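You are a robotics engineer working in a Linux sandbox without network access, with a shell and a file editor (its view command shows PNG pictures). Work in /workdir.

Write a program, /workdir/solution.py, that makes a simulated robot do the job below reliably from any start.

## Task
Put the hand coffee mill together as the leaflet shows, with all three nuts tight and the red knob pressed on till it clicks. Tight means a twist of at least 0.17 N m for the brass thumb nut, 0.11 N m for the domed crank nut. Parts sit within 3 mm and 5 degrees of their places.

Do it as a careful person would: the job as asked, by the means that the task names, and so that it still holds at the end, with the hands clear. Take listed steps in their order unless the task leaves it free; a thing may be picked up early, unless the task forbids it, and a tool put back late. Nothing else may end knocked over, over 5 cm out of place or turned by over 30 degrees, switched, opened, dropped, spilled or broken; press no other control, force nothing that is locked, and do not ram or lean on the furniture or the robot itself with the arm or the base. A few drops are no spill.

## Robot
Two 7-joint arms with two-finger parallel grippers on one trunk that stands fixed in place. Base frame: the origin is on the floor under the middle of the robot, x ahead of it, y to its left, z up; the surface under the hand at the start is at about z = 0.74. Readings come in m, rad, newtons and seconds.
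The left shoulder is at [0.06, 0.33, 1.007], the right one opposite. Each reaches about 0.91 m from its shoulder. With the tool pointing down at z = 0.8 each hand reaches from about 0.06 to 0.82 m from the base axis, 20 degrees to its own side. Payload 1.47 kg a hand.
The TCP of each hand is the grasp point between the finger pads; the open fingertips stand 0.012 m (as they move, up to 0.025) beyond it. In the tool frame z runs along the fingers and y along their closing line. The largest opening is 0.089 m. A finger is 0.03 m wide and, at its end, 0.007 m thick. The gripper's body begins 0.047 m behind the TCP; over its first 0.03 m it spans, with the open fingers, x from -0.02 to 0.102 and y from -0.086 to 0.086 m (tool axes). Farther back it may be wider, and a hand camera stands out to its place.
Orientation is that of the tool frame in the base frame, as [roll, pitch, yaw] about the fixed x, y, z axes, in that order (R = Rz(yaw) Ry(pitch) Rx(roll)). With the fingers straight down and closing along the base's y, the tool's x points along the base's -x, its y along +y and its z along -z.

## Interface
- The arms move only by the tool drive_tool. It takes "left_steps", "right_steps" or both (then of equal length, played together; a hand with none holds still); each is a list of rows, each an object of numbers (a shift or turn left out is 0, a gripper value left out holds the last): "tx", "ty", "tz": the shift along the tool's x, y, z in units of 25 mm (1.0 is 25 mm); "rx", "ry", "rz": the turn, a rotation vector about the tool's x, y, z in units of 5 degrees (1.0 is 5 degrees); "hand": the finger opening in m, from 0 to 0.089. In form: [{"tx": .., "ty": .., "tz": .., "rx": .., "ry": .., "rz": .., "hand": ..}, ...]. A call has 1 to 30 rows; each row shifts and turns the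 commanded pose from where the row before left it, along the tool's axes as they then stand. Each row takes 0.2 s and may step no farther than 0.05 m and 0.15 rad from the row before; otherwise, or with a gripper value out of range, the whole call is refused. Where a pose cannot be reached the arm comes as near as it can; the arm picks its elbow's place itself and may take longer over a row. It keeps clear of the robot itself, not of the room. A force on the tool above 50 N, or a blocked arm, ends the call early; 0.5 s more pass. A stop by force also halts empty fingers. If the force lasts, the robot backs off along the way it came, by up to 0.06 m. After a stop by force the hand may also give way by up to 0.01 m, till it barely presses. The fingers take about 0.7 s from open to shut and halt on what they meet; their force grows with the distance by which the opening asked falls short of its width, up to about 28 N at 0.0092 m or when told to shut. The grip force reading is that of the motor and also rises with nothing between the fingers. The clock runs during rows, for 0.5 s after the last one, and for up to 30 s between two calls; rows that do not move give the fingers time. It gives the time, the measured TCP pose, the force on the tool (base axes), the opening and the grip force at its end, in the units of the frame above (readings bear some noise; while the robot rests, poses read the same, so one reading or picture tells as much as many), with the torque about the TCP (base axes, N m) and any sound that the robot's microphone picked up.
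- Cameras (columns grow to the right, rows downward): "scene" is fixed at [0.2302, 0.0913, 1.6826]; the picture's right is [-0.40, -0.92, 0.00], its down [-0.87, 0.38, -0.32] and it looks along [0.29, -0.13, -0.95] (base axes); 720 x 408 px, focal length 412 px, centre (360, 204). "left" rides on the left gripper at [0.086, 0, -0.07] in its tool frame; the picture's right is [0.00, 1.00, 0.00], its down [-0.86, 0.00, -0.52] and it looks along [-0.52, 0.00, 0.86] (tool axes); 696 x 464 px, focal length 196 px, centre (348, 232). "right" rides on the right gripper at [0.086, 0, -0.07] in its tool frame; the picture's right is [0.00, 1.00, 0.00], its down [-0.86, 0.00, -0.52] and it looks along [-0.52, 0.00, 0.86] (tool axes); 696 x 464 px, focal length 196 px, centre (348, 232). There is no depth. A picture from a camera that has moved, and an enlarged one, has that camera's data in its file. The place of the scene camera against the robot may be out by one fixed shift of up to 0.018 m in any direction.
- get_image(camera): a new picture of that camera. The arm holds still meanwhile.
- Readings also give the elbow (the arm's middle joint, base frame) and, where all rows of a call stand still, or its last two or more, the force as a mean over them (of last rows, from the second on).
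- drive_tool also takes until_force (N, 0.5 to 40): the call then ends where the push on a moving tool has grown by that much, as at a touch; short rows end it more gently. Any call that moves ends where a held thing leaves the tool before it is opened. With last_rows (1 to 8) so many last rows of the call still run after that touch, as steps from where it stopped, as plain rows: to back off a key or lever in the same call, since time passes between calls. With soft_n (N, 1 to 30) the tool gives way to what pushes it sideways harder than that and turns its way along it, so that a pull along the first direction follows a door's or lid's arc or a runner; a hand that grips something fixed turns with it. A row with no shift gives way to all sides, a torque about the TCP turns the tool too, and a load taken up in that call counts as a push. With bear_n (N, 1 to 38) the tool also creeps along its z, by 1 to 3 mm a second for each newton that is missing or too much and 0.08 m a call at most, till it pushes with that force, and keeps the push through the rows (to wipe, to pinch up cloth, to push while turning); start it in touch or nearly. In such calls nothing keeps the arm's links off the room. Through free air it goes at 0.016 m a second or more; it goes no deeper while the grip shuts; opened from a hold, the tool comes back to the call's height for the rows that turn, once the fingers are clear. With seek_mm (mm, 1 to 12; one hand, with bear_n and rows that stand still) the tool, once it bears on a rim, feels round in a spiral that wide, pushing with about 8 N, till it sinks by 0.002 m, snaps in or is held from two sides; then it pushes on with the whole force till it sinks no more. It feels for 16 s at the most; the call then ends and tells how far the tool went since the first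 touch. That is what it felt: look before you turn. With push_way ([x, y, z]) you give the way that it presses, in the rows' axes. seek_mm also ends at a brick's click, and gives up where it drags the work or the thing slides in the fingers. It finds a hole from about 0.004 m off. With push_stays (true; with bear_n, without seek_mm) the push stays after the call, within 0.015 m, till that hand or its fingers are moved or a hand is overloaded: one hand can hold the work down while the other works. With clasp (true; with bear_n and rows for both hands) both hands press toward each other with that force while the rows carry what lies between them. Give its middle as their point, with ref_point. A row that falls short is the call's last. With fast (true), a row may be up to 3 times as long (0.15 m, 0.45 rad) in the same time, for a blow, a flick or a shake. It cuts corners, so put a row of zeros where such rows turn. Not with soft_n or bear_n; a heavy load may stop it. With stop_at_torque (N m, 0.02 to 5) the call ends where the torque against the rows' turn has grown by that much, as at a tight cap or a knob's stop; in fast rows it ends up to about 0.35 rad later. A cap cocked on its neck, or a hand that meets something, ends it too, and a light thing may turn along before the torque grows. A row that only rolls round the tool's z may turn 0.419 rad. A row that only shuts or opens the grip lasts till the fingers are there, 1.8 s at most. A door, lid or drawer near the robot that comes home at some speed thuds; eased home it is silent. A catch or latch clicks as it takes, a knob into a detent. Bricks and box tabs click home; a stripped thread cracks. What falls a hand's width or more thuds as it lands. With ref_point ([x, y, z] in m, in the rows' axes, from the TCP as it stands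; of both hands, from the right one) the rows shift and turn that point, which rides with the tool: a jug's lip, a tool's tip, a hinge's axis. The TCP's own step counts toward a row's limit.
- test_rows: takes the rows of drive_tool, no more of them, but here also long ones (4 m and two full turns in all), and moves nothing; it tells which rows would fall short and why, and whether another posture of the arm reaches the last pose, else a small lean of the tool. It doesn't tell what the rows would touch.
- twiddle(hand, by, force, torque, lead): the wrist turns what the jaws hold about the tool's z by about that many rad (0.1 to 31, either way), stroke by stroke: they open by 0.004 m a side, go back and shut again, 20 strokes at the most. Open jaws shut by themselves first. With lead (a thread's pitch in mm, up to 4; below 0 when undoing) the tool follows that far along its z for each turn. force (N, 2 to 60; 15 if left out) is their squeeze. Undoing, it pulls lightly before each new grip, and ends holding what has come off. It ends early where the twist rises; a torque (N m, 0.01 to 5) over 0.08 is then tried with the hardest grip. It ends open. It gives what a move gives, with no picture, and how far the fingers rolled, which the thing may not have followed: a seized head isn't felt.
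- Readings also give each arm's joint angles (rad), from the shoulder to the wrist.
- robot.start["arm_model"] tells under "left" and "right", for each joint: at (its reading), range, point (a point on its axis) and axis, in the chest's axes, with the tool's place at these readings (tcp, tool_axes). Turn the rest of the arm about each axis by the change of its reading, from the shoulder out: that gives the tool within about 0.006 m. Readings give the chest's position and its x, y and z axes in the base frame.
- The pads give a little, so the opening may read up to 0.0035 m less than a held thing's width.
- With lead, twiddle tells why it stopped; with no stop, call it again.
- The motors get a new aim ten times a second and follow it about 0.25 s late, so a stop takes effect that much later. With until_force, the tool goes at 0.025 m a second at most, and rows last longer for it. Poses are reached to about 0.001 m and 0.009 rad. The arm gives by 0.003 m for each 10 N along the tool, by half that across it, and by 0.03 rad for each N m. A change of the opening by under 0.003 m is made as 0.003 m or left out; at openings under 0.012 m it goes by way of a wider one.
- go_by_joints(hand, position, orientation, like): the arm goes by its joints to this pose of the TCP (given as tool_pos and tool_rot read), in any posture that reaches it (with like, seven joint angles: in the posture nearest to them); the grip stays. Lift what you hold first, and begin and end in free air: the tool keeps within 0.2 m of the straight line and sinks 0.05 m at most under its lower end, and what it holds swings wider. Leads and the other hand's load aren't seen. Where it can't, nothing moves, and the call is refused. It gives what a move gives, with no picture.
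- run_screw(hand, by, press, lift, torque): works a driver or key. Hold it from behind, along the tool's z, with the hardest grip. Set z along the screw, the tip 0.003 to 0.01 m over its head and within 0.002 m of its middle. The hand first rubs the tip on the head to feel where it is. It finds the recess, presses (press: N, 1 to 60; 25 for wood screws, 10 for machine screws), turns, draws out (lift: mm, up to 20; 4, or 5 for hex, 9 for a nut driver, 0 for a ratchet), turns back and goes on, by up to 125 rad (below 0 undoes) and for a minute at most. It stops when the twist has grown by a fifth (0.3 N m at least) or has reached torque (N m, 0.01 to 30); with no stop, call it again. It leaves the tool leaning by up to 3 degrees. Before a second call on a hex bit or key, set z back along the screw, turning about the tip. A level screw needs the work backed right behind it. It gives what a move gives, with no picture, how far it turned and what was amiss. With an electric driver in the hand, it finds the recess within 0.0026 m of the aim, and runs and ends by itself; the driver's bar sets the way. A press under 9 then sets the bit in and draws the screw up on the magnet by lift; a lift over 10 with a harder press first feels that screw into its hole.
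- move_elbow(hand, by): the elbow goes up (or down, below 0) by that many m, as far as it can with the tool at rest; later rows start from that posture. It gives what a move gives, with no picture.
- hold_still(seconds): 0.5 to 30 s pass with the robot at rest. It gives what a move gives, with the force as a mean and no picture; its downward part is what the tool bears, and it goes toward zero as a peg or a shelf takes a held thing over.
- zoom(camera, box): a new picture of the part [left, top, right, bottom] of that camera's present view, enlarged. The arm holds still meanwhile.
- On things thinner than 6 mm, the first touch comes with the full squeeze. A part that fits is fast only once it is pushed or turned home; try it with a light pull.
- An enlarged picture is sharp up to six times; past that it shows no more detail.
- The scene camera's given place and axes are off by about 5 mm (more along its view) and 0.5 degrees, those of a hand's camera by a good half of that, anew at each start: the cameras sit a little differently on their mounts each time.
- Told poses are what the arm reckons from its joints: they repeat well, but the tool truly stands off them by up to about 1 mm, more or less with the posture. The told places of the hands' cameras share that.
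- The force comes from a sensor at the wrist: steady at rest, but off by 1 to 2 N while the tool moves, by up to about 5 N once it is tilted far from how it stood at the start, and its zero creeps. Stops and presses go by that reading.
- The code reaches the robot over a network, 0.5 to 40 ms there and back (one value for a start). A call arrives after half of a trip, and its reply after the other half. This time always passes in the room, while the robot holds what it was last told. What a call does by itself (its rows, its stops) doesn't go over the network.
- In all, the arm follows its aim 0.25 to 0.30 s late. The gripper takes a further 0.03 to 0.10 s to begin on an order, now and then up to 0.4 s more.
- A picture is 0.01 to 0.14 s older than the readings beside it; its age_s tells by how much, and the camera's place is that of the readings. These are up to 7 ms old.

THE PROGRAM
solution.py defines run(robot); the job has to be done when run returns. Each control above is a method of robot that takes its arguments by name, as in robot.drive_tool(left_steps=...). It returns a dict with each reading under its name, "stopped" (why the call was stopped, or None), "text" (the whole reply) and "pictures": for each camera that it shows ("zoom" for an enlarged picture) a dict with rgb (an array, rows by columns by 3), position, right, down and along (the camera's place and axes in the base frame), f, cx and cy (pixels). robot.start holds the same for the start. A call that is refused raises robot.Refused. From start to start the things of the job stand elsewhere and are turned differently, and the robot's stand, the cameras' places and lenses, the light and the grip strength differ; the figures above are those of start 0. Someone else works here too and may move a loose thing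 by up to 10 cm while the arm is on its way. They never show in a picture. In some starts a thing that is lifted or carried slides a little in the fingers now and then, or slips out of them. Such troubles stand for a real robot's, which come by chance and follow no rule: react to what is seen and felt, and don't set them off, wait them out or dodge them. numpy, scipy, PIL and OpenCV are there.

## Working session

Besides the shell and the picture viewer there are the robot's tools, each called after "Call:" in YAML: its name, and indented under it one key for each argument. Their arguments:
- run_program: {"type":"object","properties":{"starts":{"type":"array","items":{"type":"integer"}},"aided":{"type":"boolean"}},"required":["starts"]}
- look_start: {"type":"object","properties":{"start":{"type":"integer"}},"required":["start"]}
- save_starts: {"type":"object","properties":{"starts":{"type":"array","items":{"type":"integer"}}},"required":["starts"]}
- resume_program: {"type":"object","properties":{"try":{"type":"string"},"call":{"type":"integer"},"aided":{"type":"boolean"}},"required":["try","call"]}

Start 0 reads:
clock: 0.0
left_tool_pos: [0.4404, 0.1427, 1.0387]
left_tool_rot: [3.141, 0.002, -3.138]
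left_contact_force: [0.0, 0.0, 0.0]
left_moment: [0.0, 0.0, 0.0]
left_width: 0.0887
left_gripper_force: 0.0
left_joint angles: [0.707, -0.192, -0.227, 2.035, -0.045, 1.293, -2.642]
left_elbow: [0.0632, 0.343, 1.304]
right_tool_pos: [0.3579, -0.1593, 1.1201]
right_tool_rot: [3.14, 0.002, -3.142]
right_contact_force: [0.0, 0.0, 0.0]
right_moment: [0.0, 0.0, 0.0]
right_width: 0.0887
right_gripper_force: 0.0
right_joint angles: [1.134, -0.503, -0.442, 2.019, -0.206, 1.58, -2.402]
right_elbow: [0.0382, -0.4301, 1.2871]
chest position: [0.0001, -0.0, 1.0069]
chest axes: [[1.0, 0.0, 0.0], [0.0, 1.0, 0.0], [0.0, 0.0, 1.0]]
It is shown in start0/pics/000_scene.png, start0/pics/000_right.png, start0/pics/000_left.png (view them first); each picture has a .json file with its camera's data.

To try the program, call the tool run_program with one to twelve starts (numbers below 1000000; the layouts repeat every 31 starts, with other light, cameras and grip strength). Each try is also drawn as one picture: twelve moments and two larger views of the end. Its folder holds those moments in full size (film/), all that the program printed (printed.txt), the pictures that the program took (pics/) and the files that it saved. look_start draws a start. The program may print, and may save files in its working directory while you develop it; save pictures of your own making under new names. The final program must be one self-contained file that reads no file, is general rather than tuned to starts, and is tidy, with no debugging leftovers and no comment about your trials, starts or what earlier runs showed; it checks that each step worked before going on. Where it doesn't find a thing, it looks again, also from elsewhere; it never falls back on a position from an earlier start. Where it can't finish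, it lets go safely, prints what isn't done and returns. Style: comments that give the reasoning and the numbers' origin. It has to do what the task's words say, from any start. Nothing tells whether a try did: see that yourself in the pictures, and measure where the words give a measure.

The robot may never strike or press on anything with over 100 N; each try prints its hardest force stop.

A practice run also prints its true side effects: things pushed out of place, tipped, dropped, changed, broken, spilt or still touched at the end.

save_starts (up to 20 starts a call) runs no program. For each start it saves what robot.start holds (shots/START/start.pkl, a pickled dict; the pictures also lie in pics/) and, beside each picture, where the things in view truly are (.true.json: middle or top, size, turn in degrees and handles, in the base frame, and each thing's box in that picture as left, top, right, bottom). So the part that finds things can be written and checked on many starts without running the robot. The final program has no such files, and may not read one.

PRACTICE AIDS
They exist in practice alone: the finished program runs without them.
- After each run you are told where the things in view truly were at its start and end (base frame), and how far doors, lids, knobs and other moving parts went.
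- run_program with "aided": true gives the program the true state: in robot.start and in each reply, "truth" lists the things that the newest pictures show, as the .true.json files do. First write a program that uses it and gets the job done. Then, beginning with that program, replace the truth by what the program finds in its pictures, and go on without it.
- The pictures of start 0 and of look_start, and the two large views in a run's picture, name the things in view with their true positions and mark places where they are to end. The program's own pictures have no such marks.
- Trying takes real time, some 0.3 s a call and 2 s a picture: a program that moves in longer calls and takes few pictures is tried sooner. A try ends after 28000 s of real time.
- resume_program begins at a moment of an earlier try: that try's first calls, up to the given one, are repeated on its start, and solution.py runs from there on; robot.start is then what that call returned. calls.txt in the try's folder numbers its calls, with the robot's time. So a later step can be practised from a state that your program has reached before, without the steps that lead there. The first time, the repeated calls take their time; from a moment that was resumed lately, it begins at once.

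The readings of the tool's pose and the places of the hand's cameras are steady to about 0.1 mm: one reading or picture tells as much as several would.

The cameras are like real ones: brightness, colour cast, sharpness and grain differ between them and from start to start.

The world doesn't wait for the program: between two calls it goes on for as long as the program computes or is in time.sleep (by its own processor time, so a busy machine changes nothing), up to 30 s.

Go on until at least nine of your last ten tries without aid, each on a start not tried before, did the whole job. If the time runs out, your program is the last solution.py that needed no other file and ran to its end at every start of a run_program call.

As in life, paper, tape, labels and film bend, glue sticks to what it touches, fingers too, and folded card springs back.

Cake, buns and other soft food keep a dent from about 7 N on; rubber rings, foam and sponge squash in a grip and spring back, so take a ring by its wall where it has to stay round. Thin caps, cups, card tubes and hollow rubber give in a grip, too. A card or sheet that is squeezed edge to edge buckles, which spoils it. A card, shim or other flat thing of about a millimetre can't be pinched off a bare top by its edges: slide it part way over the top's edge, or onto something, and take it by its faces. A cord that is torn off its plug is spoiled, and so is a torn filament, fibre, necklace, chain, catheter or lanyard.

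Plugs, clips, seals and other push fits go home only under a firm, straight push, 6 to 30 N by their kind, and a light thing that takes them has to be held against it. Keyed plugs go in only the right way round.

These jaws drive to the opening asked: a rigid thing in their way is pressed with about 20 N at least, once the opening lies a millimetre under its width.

```bash
cd /workdir; ls -laR . | head -50; cat start0/pics/*.json; nproc; python3 --version
```

```text
.:
total 16
drwxr-xr-x  4 agent agent 4096 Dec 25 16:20 .
drwxr-xr-x 22 root  root  4096 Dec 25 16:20 ..
drwxr-xr-x  2 agent agent 4096 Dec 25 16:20 pics
drwxr-xr-x  3 agent agent 4096 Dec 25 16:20 start0

./pics:
total 8
drwxr-xr-x 2 agent agent 4096 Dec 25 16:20 .
drwxr-xr-x 4 agent agent 4096 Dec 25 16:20 ..

./start0:
total 12
drwxr-xr-x 3 agent agent 4096 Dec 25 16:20 .
drwxr-xr-x 4 agent agent 4096 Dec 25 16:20 ..
drwxr-xr-x 2 agent agent 4096 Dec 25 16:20 pics

./start0/pics:
total 1404
drwxr-xr-x 2 agent agent   4096 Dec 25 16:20 .
drwxr-xr-x 3 agent agent   4096 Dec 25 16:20 ..
-rw-r--r-- 1 agent agent    195 Jan  1  1970 000_left.json
-rw-r--r-- 1 agent agent 451487 Jan  1  1970 000_left.png
-rw-r--r-- 1 agent agent    197 Jan  1  1970 000_right.json
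-rw-r--r-- 1 agent agent 457305 Jan  1  1970 000_right.png
-rw-r--r-- 1 agent agent    196 Jan  1  1970 000_scene.json
-rw-r--r-- 1 agent agent 503671 Jan  1  1970 000_scene.png
{"position": [0.3547, 0.1419, 1.1078], "right": [-0.0023, 1.0, 0.0003], "down": [0.8548, 0.0017, 0.5189], "along": [0.5189, 0.0014, -0.8548], "f": 196.3, "cx": 348.0, "cy": 232.0, "age_s": 0.034}{"position": [0.2712, -0.1598, 1.1899], "right": [-0.0004, 1.0, 0.0022], "down": [0.8546, -0.0007, 0.5194], "along": [0.5194, 0.0022, -0.8546], "f": 196.3, "cx": 348.0, "cy": 232.0, "age_s": 0.031}{"position": [0.2302, 0.0913, 1.6826], "right": [-0.398, -0.9174, 0.0], "down": [-0.8704, 0.3777, -0.316], "along": [0.2898, -0.1258, -0.9488], "f": 411.6, "cx": 360.0, "cy": 204.0, "age_s": 0.02}2
Python 3.13.15
```

View /workdir/start0/pics/000_scene.png

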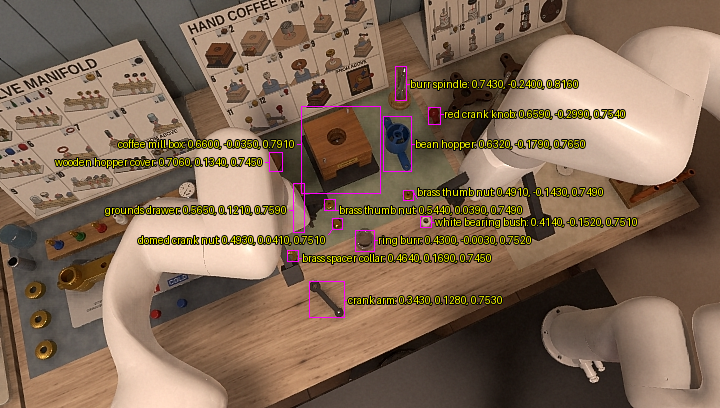

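View /workdir/start0/pics/000_right.png

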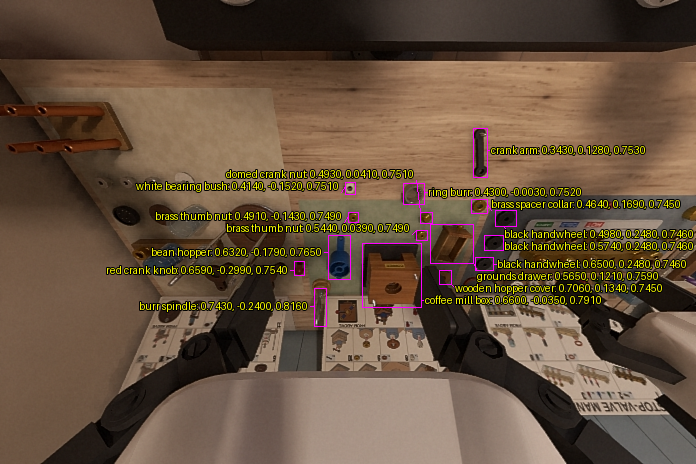

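View /workdir/start0/pics/000_left.png

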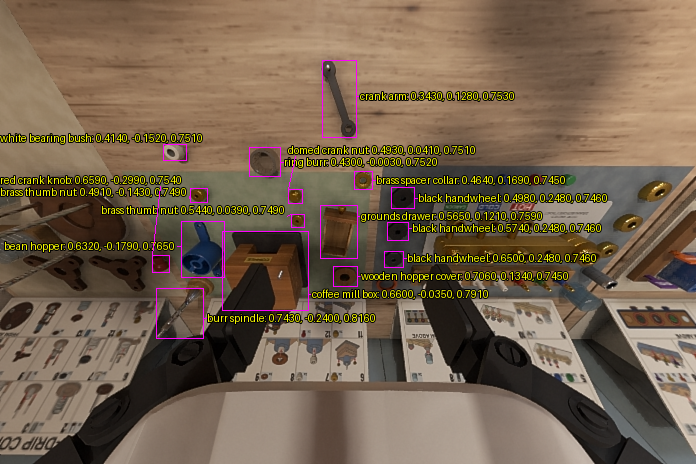

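Call:
save_starts:
  starts: [0,1,2,3,4,5,6,7,8,9,10,11,12,13,14,15]

```text
shots/0: start.pkl, pics/000_scene.true.json, pics/000_right.true.json, pics/000_left.true.json
shots/1: start.pkl, pics/000_scene.true.json, pics/000_right.true.json, pics/000_left.true.json
shots/2: start.pkl, pics/000_scene.true.json, pics/000_right.true.json, pics/000_left.true.json
shots/3: start.pkl, pics/000_scene.true.json, pics/000_right.true.json, pics/000_left.true.json
shots/4: start.pkl, pics/000_scene.true.json, pics/000_right.true.json, pics/000_left.true.json
shots/5: start.pkl, pics/000_scene.true.json, pics/000_right.true.json, pics/000_left.true.json
shots/6: start.pkl, pics/000_scene.true.json, pics/000_right.true.json, pics/000_left.true.json
shots/7: start.pkl, pics/000_scene.true.json, pics/000_right.true.json, pics/000_left.true.json
shots/8: start.pkl, pics/000_scene.true.json, pics/000_right.true.json, pics/000_left.true.json
shots/9: start.pkl, pics/000_scene.true.json, pics/000_right.true.json, pics/000_left.true.json
shots/10: start.pkl, pics/000_scene.true.json, pics/000_right.true.json, pics/000_left.true.json
shots/11: start.pkl, pics/000_scene.true.json, pics/000_right.true.json, pics/000_left.true.json
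shots/12: start.pkl, pics/000_scene.true.json, pics/000_right.true.json, pics/000_left.true.json
shots/13: start.pkl, pics/000_scene.true.json, pics/000_right.true.json, pics/000_left.true.json
shots/14: start.pkl, pics/000_scene.true.json, pics/000_right.true.json, pics/000_left.true.json
shots/15: start.pkl, pics/000_scene.true.json, pics/000_right.true.json, pics/000_left.true.json
```

```bash
cd /workdir; cat > solution.py <<'EOF'
import numpy as np
def run(robot):
    print(robot.start.keys())
    for k,v in robot.start.items():
        if k!='pictures': print(k, v)
    r=robot.zoom(camera='scene', box=[170,0,400,130])
    print(r['text'])
    r=robot.zoom(camera='scene', box=[190,20,310,90])
    r=robot.zoom(camera='scene', box=[270,0,390,70])
    r=robot.zoom(camera='scene', box=[200,70,320,140])
    r=robot.zoom(camera='scene', box=[280,50,400,120])
    r=robot.zoom(camera='scene', box=[290,90,450,190])
    r=robot.zoom(camera='scene', box=[280,180,440,280])
    r=robot.zoom(camera='right', box=[290,220,470,340])
EOF
```

```text
(no output)
```

Call:
run_program:
  starts: [0]
  aided: true

```text
start 0: the program ran to its end; ended at 0 s after 8 calls; force stops 0; side effects: none; picture: runs/002_start0/film.png
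truly, at the start (base frame, m): grounds drawer middle [0.565, 0.121, 0.759], turned -101.0 degrees; ring burr middle [0.43, -0.003, 0.752], turned 39.0 degrees; burr spindle middle [0.743, -0.24, 0.816], turned -90.0 degrees; bean hopper middle [0.632, -0.179, 0.765], turned -48.0 degrees; white bearing bush middle [0.414, -0.152, 0.751], turned -171.0 degrees; wooden hopper cover middle [0.706, 0.134, 0.745], turned -4.0 degrees; brass spacer collar middle [0.464, 0.169, 0.745], turned 39.0 degrees; crank arm middle [0.343, 0.128, 0.753], turned -159.0 degrees; brass thumb nut middle [0.544, 0.039, 0.749], turned -114.0 degrees; brass thumb nut middle [0.491, -0.143, 0.749], turned -144.0 degrees; domed crank nut middle [0.493, 0.041, 0.751], turned -115.0 degrees; red crank knob middle [0.659, -0.299, 0.754], turned 169.0 degrees; black handwheel middle [0.498, 0.248, 0.746], turned -90.0 degrees; black handwheel middle [0.574, 0.248, 0.746], turned -90.0 degrees; black handwheel middle [0.65, 0.248, 0.746], turned -90.0 degrees; coffee mill box middle [0.66, -0.035, 0.791], turned -90.0 degrees
truly, at the end (base frame, m): grounds drawer middle [0.565, 0.121, 0.759], turned -101.0 degrees; ring burr middle [0.43, -0.003, 0.752], turned 39.0 degrees; burr spindle middle [0.743, -0.24, 0.816], turned -90.0 degrees; bean hopper middle [0.632, -0.179, 0.765], turned -48.0 degrees; white bearing bush middle [0.414, -0.152, 0.751], turned -171.0 degrees; wooden hopper cover middle [0.706, 0.134, 0.745], turned -4.0 degrees; brass spacer collar middle [0.464, 0.169, 0.745], turned 39.0 degrees; crank arm middle [0.343, 0.128, 0.753], turned -159.0 degrees; brass thumb nut middle [0.544, 0.039, 0.749], turned -114.0 degrees; brass thumb nut middle [0.491, -0.143, 0.749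], turned -144.0 degrees; domed crank nut middle [0.493, 0.041, 0.751], turned -115.0 degrees; red crank knob middle [0.659, -0.299, 0.754], turned 169.0 degrees; black handwheel middle [0.498, 0.248, 0.746], turned -90.0 degrees; black handwheel middle [0.574, 0.248, 0.746], turned -90.0 degrees; black handwheel middle [0.65, 0.248, 0.746], turned -90.0 degrees; coffee mill box middle [0.66, -0.035, 0.791], turned -90.0 degrees
 nut', 'centre': [0.493, 0.041, 0.751], 'size': [0.025, 0.025, 0.023], 'yaw': -115.0, 'tilt': 0, 'foot_top_z': [0.74, 0.763]}, {'name': 'red crank knob', 'centre': [0.659, -0.299, 0.754], 'size': [0.028, 0.028, 0.038], 'yaw': 169.0, 'tilt': 90, 'foot_top_z': [0.74, 0.768]}, {'name': 'black handwheel', 'centre': [0.498, 0.248, 0.746], 'size': [0.044, 0.044, 0.012], 'yaw': -90.0, 'tilt': 0, 'foot_top_z': [0.74, 0.752]}, {'name': 'black handwheel', 'centre': [0.574, 0.248, 0.746], 'size': [0.044, 0.044, 0.012], 'yaw': -90.0, 'tilt': 0, 'foot_top_z': [0.74, 0.752]}, {'name': 'black handwheel', 'centre': [0.65, 0.248, 0.746], 'size': [0.044, 0.044, 0.012], 'yaw': -90.0, 'tilt': 0, 'foot_top_z': [0.74, 0.752]}, {'name': 'coffee mill box', 'centre': [0.66, -0.035, 0.791], 'size': [0.15, 0.166, 0.103], 'yaw': -90.0, 'tilt': 0, 'foot_top_z': [0.74, 0.843]}]
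arm_model {'left': {'at': [0.70686, -0.19199, -0.22637, 2.03505, -0.04625, 1.29294, -2.64173], 'range': [[-3.05433, 3.05433], [-2.02458, 2.05949], [-3.05433, 3.05433], [-0.05236, 3.15905], [-3.05433, 3.05433], [-1.65806, 3.10669], [-3.05433, 3.05433]], 'point': [[0.06, 0.33, 0.0], [0.06, 0.33, 0.0], [0.0175, 0.3663, 0.2876], [0.0633, 0.3427, 0.2974], [0.3732, 0.1786, 0.2783], [0.3732, 0.1786, 0.2783], [0.4402, 0.1424, 0.1814]], 'axis': [[0.0, 0.0, -1.0], [0.6495, 0.7604, 0.0], [0.1451, -0.124, -0.9816], [0.4654, 0.8841, -0.0428], [-0.8457, 0.4584, 0.2731], [0.4769, 0.8789, 0.0016], [-0.0018, -0.0008, 1.0]], 'slides': [False, False, False, False, False, False, False], 'tcp': [0.4404, 0.1426, 0.0316], 'tool_axes': [[-1.0, -0.0028, -0.0018], [-0.0028, 1.0, 0.0008], [0.0018, 0.0008, -1.0]]}, 'right': {'at': [1.13481, -0.50265, -0.44104, 2.01987, -0.20682, 1.57935, -2.40245], 'range': [[-3.05433, 3.05433], [-2.02458, 2.05949], [-3.05433, 3.05433], [-0.05236, 3.15905], [-3.05433, 3.05433], [-1.65806, 3.10669], [-3.05433, 3.05433]], 'point': [[0.06, -0.33, 0.0], [0.06, -0.33, 0.0], [0.0004, -0.4579, 0.2568], [0.0383, -0.4297, 0.2796], [0.3013, -0.2112, 0.3596], [0.3013, -0.2112, 0.3596], [0.3576, -0.1597, 0.2628]], 'axis': [[0.0, 0.0, 1.0], [-0.9064, 0.4224, 0.0], [-0.2035, -0.4366, 0.8763], [-0.6616, 0.7211, 0.2057], [0.7385, 0.6742, 0.012], [-0.6742, 0.7385, 0.0004], [0.0022, 0.0026, -1.0]], 'slides': [False, False, False, False, False, False, False], 'tcp': [0.358, -0.1593, 0.113], 'tool_axes': [[-1.0, -0.0007, -0.0022], [-0.0007, 1.0, 0.0026], [0.0022, 0.0026, -1.0]]}}
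3.13 times; it has an f, cx and cy of its own
```

```bash
cd /workdir; ls -R runs | head -60; cat runs/002_start0/printed.txt | cut -c1-3000; cat shots/0/pics/000_scene.true.json
```

```text
runs:
002_start0

runs/002_start0:
calls.txt
film
film.png
pics
printed.txt
solution.py

runs/002_start0/film:
00_0s.png
01_0s.png
02_0s.png
03_0s.png
04_0s.png
05_0s.png
06_0s.png
07_0s.png
08_0s.png
09_0s.png
10_0s.png
11_0s.png

runs/002_start0/pics:
000_left.json
000_left.png
000_right.json
000_right.png
000_scene.json
000_scene.png
001_zoom.json
001_zoom.png
002_zoom.json
002_zoom.png
003_zoom.json
003_zoom.png
004_zoom.json
004_zoom.png
005_zoom.json
005_zoom.png
006_zoom.json
006_zoom.png
007_zoom.json
007_zoom.png
008_zoom.json
008_zoom.png
dict_keys(['stopped', 'text', 'clock', 'left_tool_pos', 'left_tool_rot', 'left_contact_force', 'left_moment', 'left_width', 'left_gripper_force', 'left_joint angles', 'left_elbow', 'right_tool_pos', 'right_tool_rot', 'right_contact_force', 'right_moment', 'right_width', 'right_gripper_force', 'right_joint angles', 'right_elbow', 'chest position', 'chest axes', 'truth', 'pictures', 'arm_model'])
stopped None
text clock: 0.0
left_tool_pos: [0.4404, 0.1427, 1.0387]
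left_tool_rot: [3.141, 0.002, -3.138]
left_contact_force: [0.0, 0.0, 0.0]
left_moment: [0.0, 0.0, 0.0]
left_width: 0.0887
left_gripper_force: 0.0
left_joint angles: [0.707, -0.192, -0.227, 2.035, -0.045, 1.293, -2.642]
left_elbow: [0.0632, 0.343, 1.304]
right_tool_pos: [0.3579, -0.1593, 1.1201]
right_tool_rot: [3.14, 0.002, -3.142]
right_contact_force: [0.0, 0.0, 0.0]
right_moment: [0.0, 0.0, 0.0]
right_width: 0.0887
right_gripper_force: 0.0
right_joint angles: [1.134, -0.503, -0.442, 2.019, -0.206, 1.58, -2.402]
right_elbow: [0.0382, -0.4301, 1.2871]
chest position: [0.0001, -0.0, 1.0069]
chest axes: [[1.0, 0.0, 0.0], [0.0, 1.0, 0.0], [0.0, 0.0, 1.0]]
clock 0.0
left_tool_pos [0.4404, 0.1427, 1.0387]
left_tool_rot [3.141, 0.002, -3.138]
left_contact_force [0.0, 0.0, 0.0]
left_moment [0.0, 0.0, 0.0]
left_width 0.0887
left_gripper_force 0.0
left_joint angles [0.707, -0.192, -0.227, 2.035, -0.045, 1.293, -2.642]
left_elbow [0.0632, 0.343, 1.304]
right_tool_pos [0.3579, -0.1593, 1.1201]
right_tool_rot [3.14, 0.002, -3.142]
right_contact_force [0.0, 0.0, 0.0]
right_moment [0.0, 0.0, 0.0]
right_width 0.0887
right_gripper_force 0.0
right_joint angles [1.134, -0.503, -0.442, 2.019, -0.206, 1.58, -2.402]
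right_elbow [0.0382, -0.4301, 1.2871]
chest position [0.0001, -0.0, 1.0069]
chest axes [[1.0, 0.0, 0.0], [0.0, 1.0, 0.0], [0.0, 0.0, 1.0]]
truth [{'name': 'grounds drawer', 'centre': [0.565, 0.121, 0.759], 'size': [0.065, 0.111, 0.039], 'yaw': -101.0, 'tilt': 0, 'foot_top_z': [0.74, 0.779]}, {'name': 'ring burr', 'centre': [0.43, -0.003, 0.752], 'size': [0.044, 0.044, 0.024], 'yaw': 39.0, 'tilt': 0, 'foot_top_z': [0.74, 0.764]}, {'name': 'burr spindle', 'centre': [0.743, -0.24, 0.816], 'size': [0.028, 0.028, 0.128], 'yaw': -90.0, 'tilt': 0, 'foot_top_z': [0.752, 0.88]}, {'name': 'bean hopper', 'centre': [0.632, -0.179, 0.765], 'size': [0.118, 0.118, 0.05], 'yaw': -48.0, 'tilt': 0, 'foot_top_z': [0.74, 0.79]}, {'name': 'white bearing bush', 'centre': [0.414, -0.152, 0.751], 'size': [0.024, 0.024, 0.023], 'yaw': -171.0, 'tilt': 0, 'foot_top_z': [0.74, 0.763]}, {'name': 'wooden hopper cover', 'centre': [0.706, 0.134, 0.745], 'size': [0.06, 0.06, 0.011], 'yaw': -4.0, 'tilt': 0, 'foot_top_z': [0.74, 0.751]}, {'name': 'brass spacer collar', 'centre': [0.464, 0.169, 0.745], 'size': [0.032, 0.032, 0.01], 'yaw': 39.0, 'tilt': 0, 'foot_top_z': [0.74, 0.75]}, {'name': 'crank arm', 'centre': [0.343, 0.128, 0.753], 'size': [0.102, 0.025, 0.027], 'yaw': -159.0, 'tilt': 0, 'foot_top_z': [0.74, 0.767]}, {'name': 'brass thumb nut', 'centre': [0.544, 0.039, 0.749], 'size': [0.025, 0.025, 0.019], 'yaw': -114.0, 'tilt': 0, 'foot_top_z': [0.74, 0.759]}, {'name': 'brass thumb nut', 'centre': [0.491, -0.143, 0.749], 'size': [0.025, 0.025, 0.019], 'yaw': -144.0, 'tilt': 0, 'foot_top_z': [0.74, 0.759]}, {'name': 'domed crank nut', 'centre': [0.493, 0.041, 0.751], 'size': [0.025, 0.025, 0.023], 'yaw': -115.0, 'tilt': 0, 'foot_top_z': [0.74, 0.763]}, {'name': 'red crank knob', 'centre': [0.659, -0.299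, 0.754], 'size': [0.028, 0.028, 0.038], 'yaw': 169.0, 'tilt': 90, 'foot_top_z': [0.74, 0.768]}, {'name': 'black handwheel', 'centre': [0.498, 0.248, 0.746], 'size': [0.044, 0.044, 0.012], 'yaw': -90.0, 'tilt': 0, 'foot_top_z': [0.74, 0.752]}, {'name': 'black handwheel', 'centre': [0.574, 0.248, 0.746], 'size': [0.044, 0.044, 0.012], 'yaw': -90.0, 'tilt': 0, 'foot_top_z': [0.74, 0.752]}, {'name': 'black handwheel', 'centre': [0.65, 0.248, 0.746], 'size': [0.044, 0.044, 0.012], 'yaw': -90.0, 'tilt': 0, 'foot_top_z': [0.74, 0.752]}, {'name': 'coffee mill box', 'centre': [0.66, -0.035, 0.791], 'size': [0.15, 0.166, 0.103], 'yaw': -90.0, 'tilt': 0, 'foot_top_z': [0.74, 0.843]}]
arm_model {'left': {'at': [0.70686, -0.19199, -0.22637, 2.03505, -0.04625, 1.29294, -2.64173], 'range': [[-3.05433, 3.05433], [-2.02458, 2.05949], [-3.05433, 3.05433], [-0.05236, 3.15905], [-3.05433, 3.05433], [-1.65806, 3.10669], [-3.05433, 3.05433]], 'point': [[0.06, 0.33, 0.0], [0.06, 0.33, 0.0], [0.0175, 0.3663, 0.2876], [0.0633, 0.3427, 0.2974], [0.3732, 0.1786, 0.2783], [0.3732, 0.1786, 0.2783], [0.4402, 0.1424, 0.1814]], 'axis': [[0.0, 0.0, -1.0], [0.6495, 0.7604, 0.0], [0.1451, -0.124, -0.9816], [0.4654, 0.8841, -0.0428], [-0.8457, 0.4584, 0.2731], [0.4769, 0.8789, 0.0016], [-0.0018, -0.0008, 1.0]], 'slides': [False, False, False, False, False, False, False], 'tcp': [0.4404, 0.1426, 0.0316], 'tool_axes': [[-1.0, -0.0028, -0.0018], [-0.0028, 1.0, 0.0008], [0.0018, 0.0008, -1.0]]}, 'right': {'at': [1.13481, -0.50265, -0.44104, 2.01987, -0.20682, 1.57935, -2.40245], 'range': [[-3.05433, 3.05433], [-2.02458, 2.05949], [-3.05433, 3.05433], [-0.05236, 3.15905], [-3.05433, 3.05433], [-1.65806, 3.10669], [-3.05433, 3.05433]], 'point': [[0.06, -0.33, 0.0], [0.06, -0.33, 0.0], [0.0004, -0.4579, 0.2568],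 [0.0383, -0.4297, 0.2796], [0.3013, -0.2112, 0.3596], [0.3013, -0.2112, 0.3596], [0.3576, -0.1597, 0.2628]], 'axis': [[0.0, 0.0, 1.0], [-0.9064, 0.4224, 0.0], [-0.2035, -0.4366, 0.8763], [-0.6616, 0.7211, 0.2057], [0.7385, 0.6742, 0.012], [-0.6742, 0.7385, 0.0004], [0.0022, 0.0026, -1.0]], 'slides': [False, False, False, False, False, False, False], 'tcp': [0.358, -0.1593, 0.113], 'tool_axes': [[-1.0, -0.0007, -0.0022], [-0.0007, 1.0, 0.0026], [0.0022, 0.0026, -1.0]]}}
3.13 times; it has an f, cx and cy of its own
{"time_s": 0.0, "things": [{"name": "grounds drawer", "centre": [0.565, 0.121, 0.759], "size": [0.065, 0.111, 0.039], "yaw": -101.0, "tilt": 0, "foot_top_z": [0.74, 0.779], "box": [293, 183, 304, 232]}, {"name": "ring burr", "centre": [0.43, -0.003, 0.752], "size": [0.044, 0.044, 0.024], "yaw": 39.0, "tilt": 0, "foot_top_z": [0.74, 0.764], "box": [355, 230, 374, 251]}, {"name": "burr spindle", "centre": [0.743, -0.24, 0.816], "size": [0.028, 0.028, 0.128], "yaw": -90.0, "tilt": 0, "foot_top_z": [0.752, 0.88], "box": [395, 66, 406, 100]}, {"name": "bean hopper", "centre": [0.632, -0.179, 0.765], "size": [0.118, 0.118, 0.05], "yaw": -48.0, "tilt": 0, "foot_top_z": [0.74, 0.79], "box": [383, 116, 411, 171]}, {"name": "white bearing bush", "centre": [0.414, -0.152, 0.751], "size": [0.024, 0.024, 0.023], "yaw": -171.0, "tilt": 0, "foot_top_z": [0.74, 0.763], "box": [420, 216, 431, 227]}, {"name": "wooden hopper cover", "centre": [0.706, 0.134, 0.745], "size": [0.06, 0.06, 0.011], "yaw": -4.0, "tilt": 0, "foot_top_z": [0.74, 0.751], "box": [269, 152, 282, 171]}, {"name": "brass spacer collar", "centre": [0.464, 0.169, 0.745], "size": [0.032, 0.032, 0.01], "yaw": 39.0, "tilt": 0, "foot_top_z": [0.74, 0.75], "box": [287, 250, 298, 261]}, {"name": "crank arm", "centre":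 [0.343, 0.128, 0.753], "size": [0.102, 0.025, 0.027], "yaw": -159.0, "tilt": 0, "foot_top_z": [0.74, 0.767], "box": [309, 281, 344, 317]}, {"name": "brass thumb nut", "centre": [0.544, 0.039, 0.749], "size": [0.025, 0.025, 0.019], "yaw": -114.0, "tilt": 0, "foot_top_z": [0.74, 0.759], "box": [324, 199, 335, 210]}, {"name": "brass thumb nut", "centre": [0.491, -0.143, 0.749], "size": [0.025, 0.025, 0.019], "yaw": -144.0, "tilt": 0, "foot_top_z": [0.74, 0.759], "box": [403, 190, 413, 200]}, {"name": "domed crank nut", "centre": [0.493, 0.041, 0.751], "size": [0.025, 0.025, 0.023], "yaw": -115.0, "tilt": 0, "foot_top_z": [0.74, 0.763], "box": [332, 218, 342, 229]}, {"name": "red crank knob", "centre": [0.659, -0.299, 0.754], "size": [0.028, 0.028, 0.038], "yaw": 169.0, "tilt": 90, "foot_top_z": [0.74, 0.768], "box": [428, 107, 440, 124]}, {"name": "black handwheel", "centre": [0.498, 0.248, 0.746], "size": [0.044, 0.044, 0.012], "yaw": -90.0, "tilt": 0, "foot_top_z": [0.74, 0.752]}, {"name": "black handwheel", "centre": [0.574, 0.248, 0.746], "size": [0.044, 0.044, 0.012], "yaw": -90.0, "tilt": 0, "foot_top_z": [0.74, 0.752]}, {"name": "black handwheel", "centre": [0.65, 0.248, 0.746], "size": [0.044, 0.044, 0.012], "yaw": -90.0, "tilt": 0, "foot_top_z": [0.74, 0.752]}, {"name": "coffee mill box", "centre": [0.66, -0.035, 0.791], "size": [0.15, 0.166, 0.103], "yaw": -90.0, "tilt": 0, "foot_top_z": [0.74, 0.843], "box": [301, 106, 380, 193]}]}
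```

View /workdir/runs/002_start0/pics/001_zoom.png

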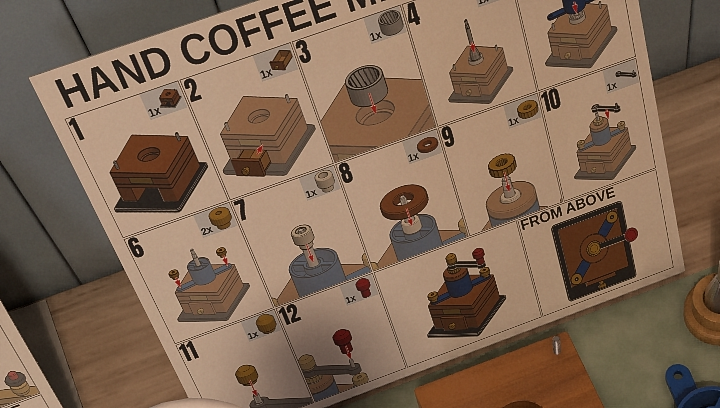

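View /workdir/runs/002_start0/pics/006_zoom.png

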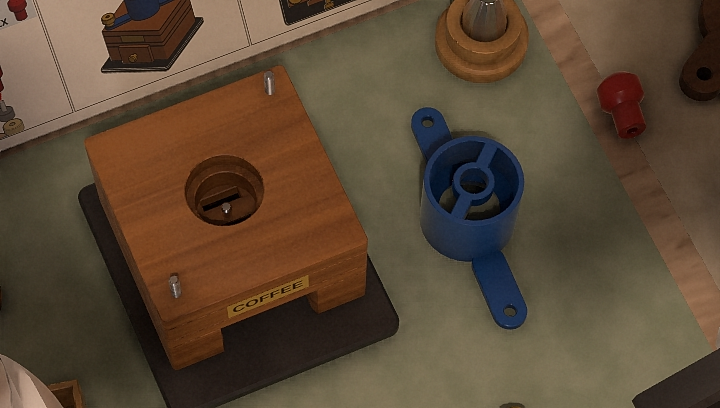

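View /workdir/runs/002_start0/film.png

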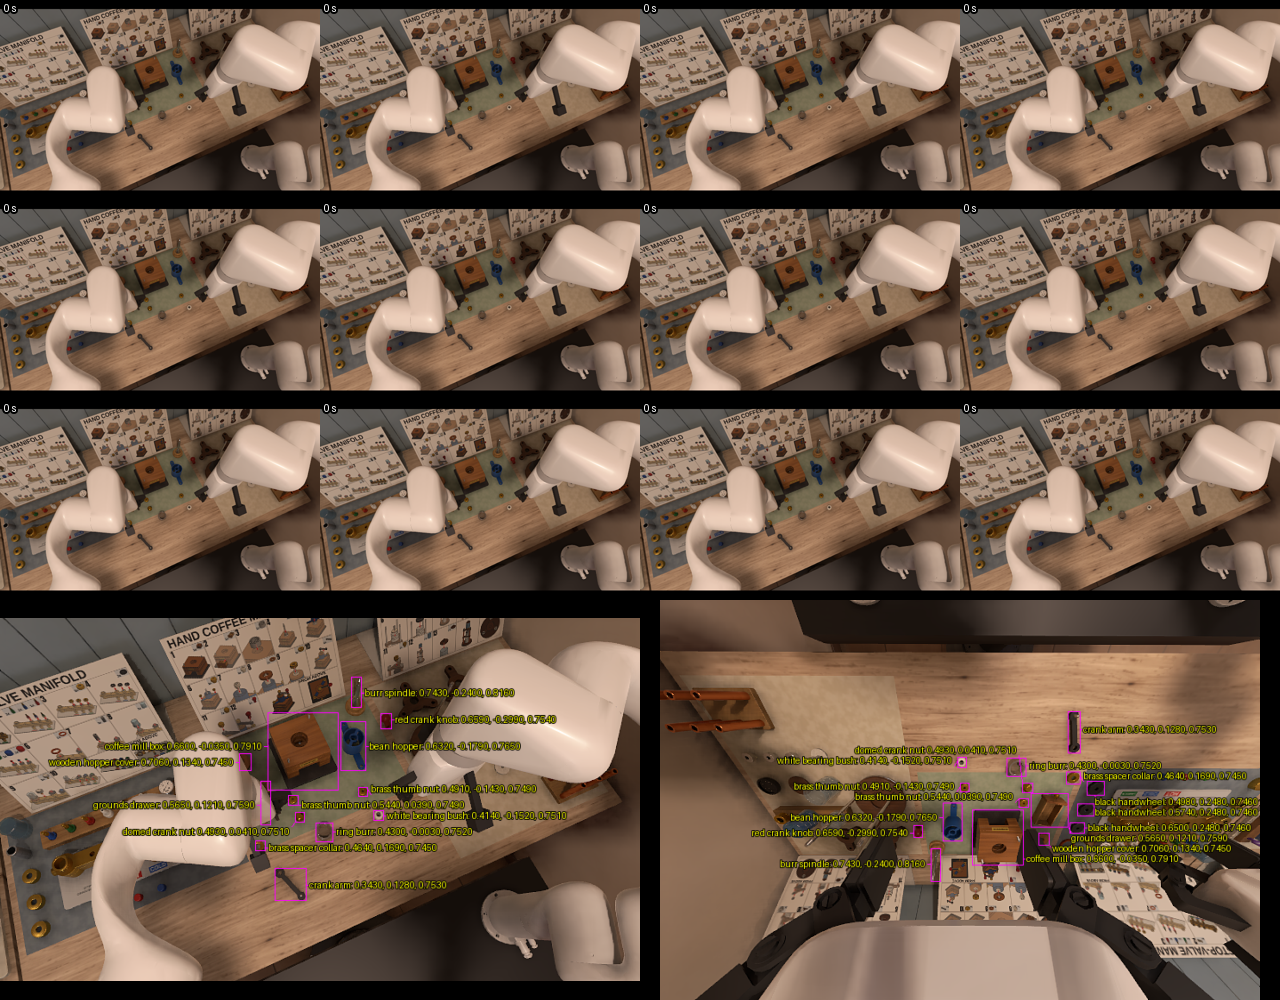

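```bash
cd /workdir; python3 -c "
from PIL import Image
ims=[Image.open(f'runs/002_start0/pics/00{i}_zoom.png') for i in (2,3,4,5)]
W,H=ims[0].size
print([i.size for i in ims])
m=Image.new('RGB',(2*W,2*H+30))
for k,i in enumerate(ims): m.paste(i,((k%2)*W,(k//2)*(H+10)))
m.save('pics/leaf.png')
"
for s in $(seq 0 15); do python3 - <<EOF
import json
seen={}
for c in ('scene','left','right'):
    for t in json.load(open(f'shots/$s/pics/000_{c}.true.json'))['things']:
        seen[(t['name'],tuple(t['centre']))]=t
print('--- $s')
print('; '.join(f"{t['name'].split()[-2][:5]}{t['name'].split()[-1][:5]} {t['centre'][0]:.2f},{t['centre'][1]:.2f},{t['centre'][2]:.3f} y{t['yaw']:.0f}"+(f" t{t['tilt']}" if t['tilt'] else '') for t in seen.values() if 'handwheel' not in t['name']))
EOF
done
```

```text
[(720, 408), (720, 408), (720, 408), (720, 408)]
--- 0
groundrawe 0.56,0.12,0.759 y-101; ringburr 0.43,-0.00,0.752 y39; burrspind 0.74,-0.24,0.816 y-90; beanhoppe 0.63,-0.18,0.765 y-48; bearibush 0.41,-0.15,0.751 y-171; hoppecover 0.71,0.13,0.745 y-4; spacecolla 0.46,0.17,0.745 y39; crankarm 0.34,0.13,0.753 y-159; thumbnut 0.54,0.04,0.749 y-114; thumbnut 0.49,-0.14,0.749 y-144; cranknut 0.49,0.04,0.751 y-115; crankknob 0.66,-0.30,0.754 y169 t90; millbox 0.66,-0.04,0.791 y-90
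--- 1
groundrawe 0.64,0.20,0.759 y-52; ringburr 0.56,-0.02,0.752 y-24; burrspind 0.79,-0.19,0.816 y-91; beanhoppe 0.69,-0.12,0.765 y-45; bearibush 0.73,-0.25,0.751 y88; hoppecover 0.75,0.16,0.745 y2; spacecolla 0.52,0.20,0.745 y-58; crankarm 0.52,-0.11,0.753 y172; thumbnut 0.56,0.10,0.749 y163; thumbnut 0.44,0.10,0.749 y95; cranknut 0.43,-0.14,0.751 y12; crankknob 0.55,-0.23,0.754 y80 t90; indexcap 0.51,0.48,0.747 y-90
--- 2
groundrawe 0.45,0.12,0.759 y-28; ringburr 0.65,-0.30,0.752 y173; burrspind 0.74,-0.24,0.816 y-90; beanhoppe 0.64,-0.17,0.765 y-45; bearibush 0.61,0.12,0.751 y-135; hoppecover 0.69,0.15,0.745 y-94; spacecolla 0.40,-0.14,0.745 y-1; crankarm 0.50,-0.03,0.753 y-85; thumbnut 0.45,-0.20,0.749 y-124; thumbnut 0.40,0.00,0.749 y-22; cranknut 0.52,-0.14,0.751 y-157; crankknob 0.44,-0.07,0.754 y-56 t90; towerstand 0.53,-0.40,0.854 y-90; millbox 0.66,-0.04,0.791 y-90
--- 3
groundrawe 0.55,0.22,0.759 y-12; ringburr 0.50,-0.05,0.752 y135; burrspind 0.74,-0.14,0.816 y-90; beanhoppe 0.64,-0.07,0.765 y-45; bearibush 0.40,-0.06,0.751 y-179; hoppecover 0.71,0.20,0.745 y-82; spacecolla 0.67,0.27,0.745 y8; crankarm 0.47,0.11,0.753 y-84; thumbnut 0.41,0.04,0.749 y74; thumbnut 0.37,0.14,0.749 y-28; cranknut 0.46,0.01,0.751 y-92; crankknob 0.34,-0.10,0.754 y156 t90; towerstand 0.53,-0.29,0.854 y-90; indexcap 0.46,0.53,0.747 y-90
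--- 4
groundrawe 0.60,0.22,0.759 y-23; ringburr 0.49,-0.18,0.752 y-171; burrspind 0.79,-0.14,0.816 y-90; beanhoppe 0.68,-0.08,0.765 y-50; bearibush 0.47,0.04,0.751 y-41; hoppecover 0.76,0.21,0.745 y80; spacecolla 0.51,0.11,0.745 y97; crankarm 0.45,0.19,0.753 y38; thumbnut 0.35,0.18,0.749 y104; thumbnut 0.47,-0.03,0.749 y-31; cranknut 0.75,-0.21,0.751 y101; crankknob 0.52,-0.10,0.754 y95 t90; indexcap 0.51,0.53,0.747 y-90
--- 5
groundrawe 0.59,0.12,0.759 y-90; ringburr 0.85,-0.30,0.752 y124; burrspind 0.67,-0.28,0.816 y-92; beanhoppe 0.62,-0.17,0.765 y-63; bearibush 0.49,-0.06,0.751 y142; hoppecover 0.72,0.11,0.745 y27; spacecolla 0.47,-0.27,0.745 y68; crankarm 0.62,0.19,0.753 y5; thumbnut 0.41,0.03,0.749 y-64; thumbnut 0.46,0.13,0.749 y73; cranknut 0.38,-0.28,0.751 y-40; crankknob 0.50,0.04,0.754 y156 t90; towerstand 0.53,-0.40,0.854 y-90; coffecaraf 0.49,-0.53,0.776 y-90; spindrest 0.67,-0.28,0.753 y-92; stonefilte 0.40,-0.53,0.757 y-90
--- 6
groundrawe 0.62,0.05,0.759 y-93; ringburr 0.36,-0.17,0.752 y87; burrspind 0.74,-0.29,0.816 y-90; beanhoppe 0.64,-0.22,0.765 y-45; bearibush 0.42,-0.23,0.751 y-146; hoppecover 0.72,0.10,0.745 y-89; spacecolla 0.43,-0.08,0.745 y-42; crankarm 0.52,0.03,0.753 y80; thumbnut 0.43,0.01,0.749 y-150; thumbnut 0.42,0.07,0.749 y49; cranknut 0.51,-0.13,0.751 y171; crankknob 0.51,-0.27,0.754 y39 t90; millbox 0.66,-0.09,0.791 y-90
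--- 7
groundrawe 0.62,0.05,0.759 y-101; ringburr 0.55,-0.26,0.752 y-106; burrspind 0.79,-0.34,0.816 y-90; beanhoppe 0.65,-0.29,0.765 y-35; bearibush 0.90,-0.39,0.751 y7; hoppecover 0.76,0.02,0.745 y-61; spacecolla 0.50,-0.17,0.745 y24; crankarm 0.56,-0.08,0.753 y-41; thumbnut 0.48,-0.26,0.749 y5; thumbnut 0.53,0.06,0.749 y-14; cranknut 0.43,-0.17,0.751 y24; crankknob 0.48,-0.37,0.754 y116 t90; millbox 0.71,-0.14,0.791 y-90; towerstand 0.58,-0.49,0.854 y-90
--- 8
groundrawe 0.44,0.15,0.759 y82; ringburr 0.43,-0.28,0.752 y-89; burrspind 0.74,-0.24,0.816 y-90; beanhoppe 0.64,-0.17,0.765 y-45; bearibush 0.51,-0.14,0.751 y168; hoppecover 0.72,0.10,0.745 y-23; spacecolla 0.63,0.10,0.745 y-70; crankarm 0.50,0.06,0.753 y-16; thumbnut 0.35,-0.13,0.749 y-77; thumbnut 0.50,-0.09,0.749 y64; cranknut 0.66,-0.30,0.751 y56; crankknob 0.43,-0.09,0.754 y-69 t90; millbox 0.66,-0.04,0.791 y-90; towerstand 0.53,-0.40,0.854 y-90
--- 9
groundrawe 0.62,0.13,0.759 y73; ringburr 0.56,-0.25,0.752 y-91; burrspind 0.72,-0.28,0.816 y-90; beanhoppe 0.64,-0.17,0.765 y-45; bearibush 0.40,-0.17,0.751 y8; hoppecover 0.73,0.14,0.745 y-178; spacecolla 0.53,0.16,0.745 y-95; crankarm 0.42,0.15,0.753 y144; thumbnut 0.51,0.09,0.749 y-100; thumbnut 0.47,-0.11,0.749 y-154; cranknut 0.39,-0.27,0.751 y1; crankknob 0.48,-0.02,0.754 y172 t90
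--- 10
groundrawe 0.72,0.18,0.759 y176; ringburr 0.58,-0.18,0.752 y-88; burrspind 0.79,-0.24,0.816 y-79; beanhoppe 0.69,-0.12,0.765 y-45; bearibush 0.68,-0.23,0.751 y108; hoppecover 0.56,0.22,0.745 y-126; spacecolla 0.43,-0.01,0.745 y30; crankarm 0.54,0.10,0.753 y-78; thumbnut 0.56,-0.10,0.749 y-63; thumbnut 0.59,0.00,0.749 y78; cranknut 0.53,-0.19,0.751 y175; crankknob 0.44,0.11,0.754 y144 t90; towerstand 0.58,-0.34,0.854 y-90; coffecaraf 0.54,-0.48,0.776 y-90; stonefilte 0.45,-0.48,0.757 y-90
--- 11
groundrawe 0.66,0.15,0.759 y-53; ringburr 0.45,0.01,0.752 y15; burrspind 0.81,-0.28,0.816 y-98; beanhoppe 0.69,-0.17,0.765 y-45; bearibush 0.57,-0.28,0.751 y112; hoppecover 0.79,0.14,0.745 y-96; spacecolla 0.57,-0.01,0.745 y-99; crankarm 0.48,-0.11,0.753 y-71; thumbnut 0.51,0.08,0.749 y-107; thumbnut 0.52,0.14,0.749 y-88; cranknut 0.48,0.16,0.751 y62; crankknob 0.54,-0.22,0.754 y91 t90; towerstand 0.58,-0.40,0.854 y-90; millbox 0.71,-0.04,0.791 y-90
--- 12
groundrawe 0.62,0.12,0.759 y-78; ringburr 0.71,-0.30,0.752 y-10; burrspind 0.79,-0.24,0.816 y-90; beanhoppe 0.69,-0.17,0.765 y-45; bearibush 0.45,-0.13,0.751 y-158; hoppecover 0.74,0.10,0.745 y11; spacecolla 0.52,-0.25,0.745 y14; crankarm 0.40,0.03,0.753 y40; thumbnut 0.50,-0.07,0.749 y-141; thumbnut 0.46,0.13,0.749 y21; cranknut 0.46,-0.24,0.751 y-158; crankknob 0.52,0.11,0.754 y-91 t90; indexcap 0.51,0.43,0.747 y-90
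--- 13
groundrawe 0.55,0.14,0.759 y137; ringburr 0.50,-0.18,0.752 y143; burrspind 0.74,-0.29,0.816 y-76; beanhoppe 0.64,-0.17,0.765 y-45; bearibush 0.52,-0.24,0.751 y-103; hoppecover 0.73,0.10,0.745 y-162; spacecolla 0.50,-0.06,0.745 y113; crankarm 0.40,-0.07,0.753 y-118; thumbnut 0.65,0.18,0.749 y-123; thumbnut 0.38,0.21,0.749 y22; cranknut 0.45,-0.26,0.751 y-44; crankknob 0.40,0.09,0.754 y155 t90; millbox 0.66,-0.04,0.791 y-90
--- 14
groundrawe 0.61,0.12,0.759 y-134; ringburr 0.42,-0.11,0.752 y-102; burrspind 0.79,-0.24,0.816 y-90; beanhoppe 0.69,-0.17,0.765 y-45; bearibush 0.52,-0.08,0.751 y-93; hoppecover 0.49,0.18,0.745 y0; spacecolla 0.75,0.13,0.745 y-65; crankarm 0.45,0.01,0.753 y141; thumbnut 0.73,0.18,0.749 y-91; thumbnut 0.58,0.01,0.749 y-158; cranknut 0.57,-0.27,0.751 y30; crankknob 0.52,-0.15,0.754 y175 t90; towerstand 0.58,-0.40,0.854 y-90; indexcap 0.51,0.43,0.747 y-90
--- 15
groundrawe 0.64,0.24,0.759 y10; ringburr 0.39,-0.08,0.752 y22; burrspind 0.74,-0.16,0.816 y-88; beanhoppe 0.63,-0.11,0.765 y-16; bearibush 0.40,0.02,0.751 y119; hoppecover 0.74,0.27,0.745 y-92; spacecolla 0.76,-0.05,0.745 y2; crankarm 0.43,0.23,0.753 y-173; thumbnut 0.50,-0.03,0.749 y178; thumbnut 0.50,0.10,0.749 y51; cranknut 0.53,0.17,0.751 y-135; crankknob 0.47,0.17,0.754 y45 t90; towerstand 0.53,-0.29,0.854 y-90
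```

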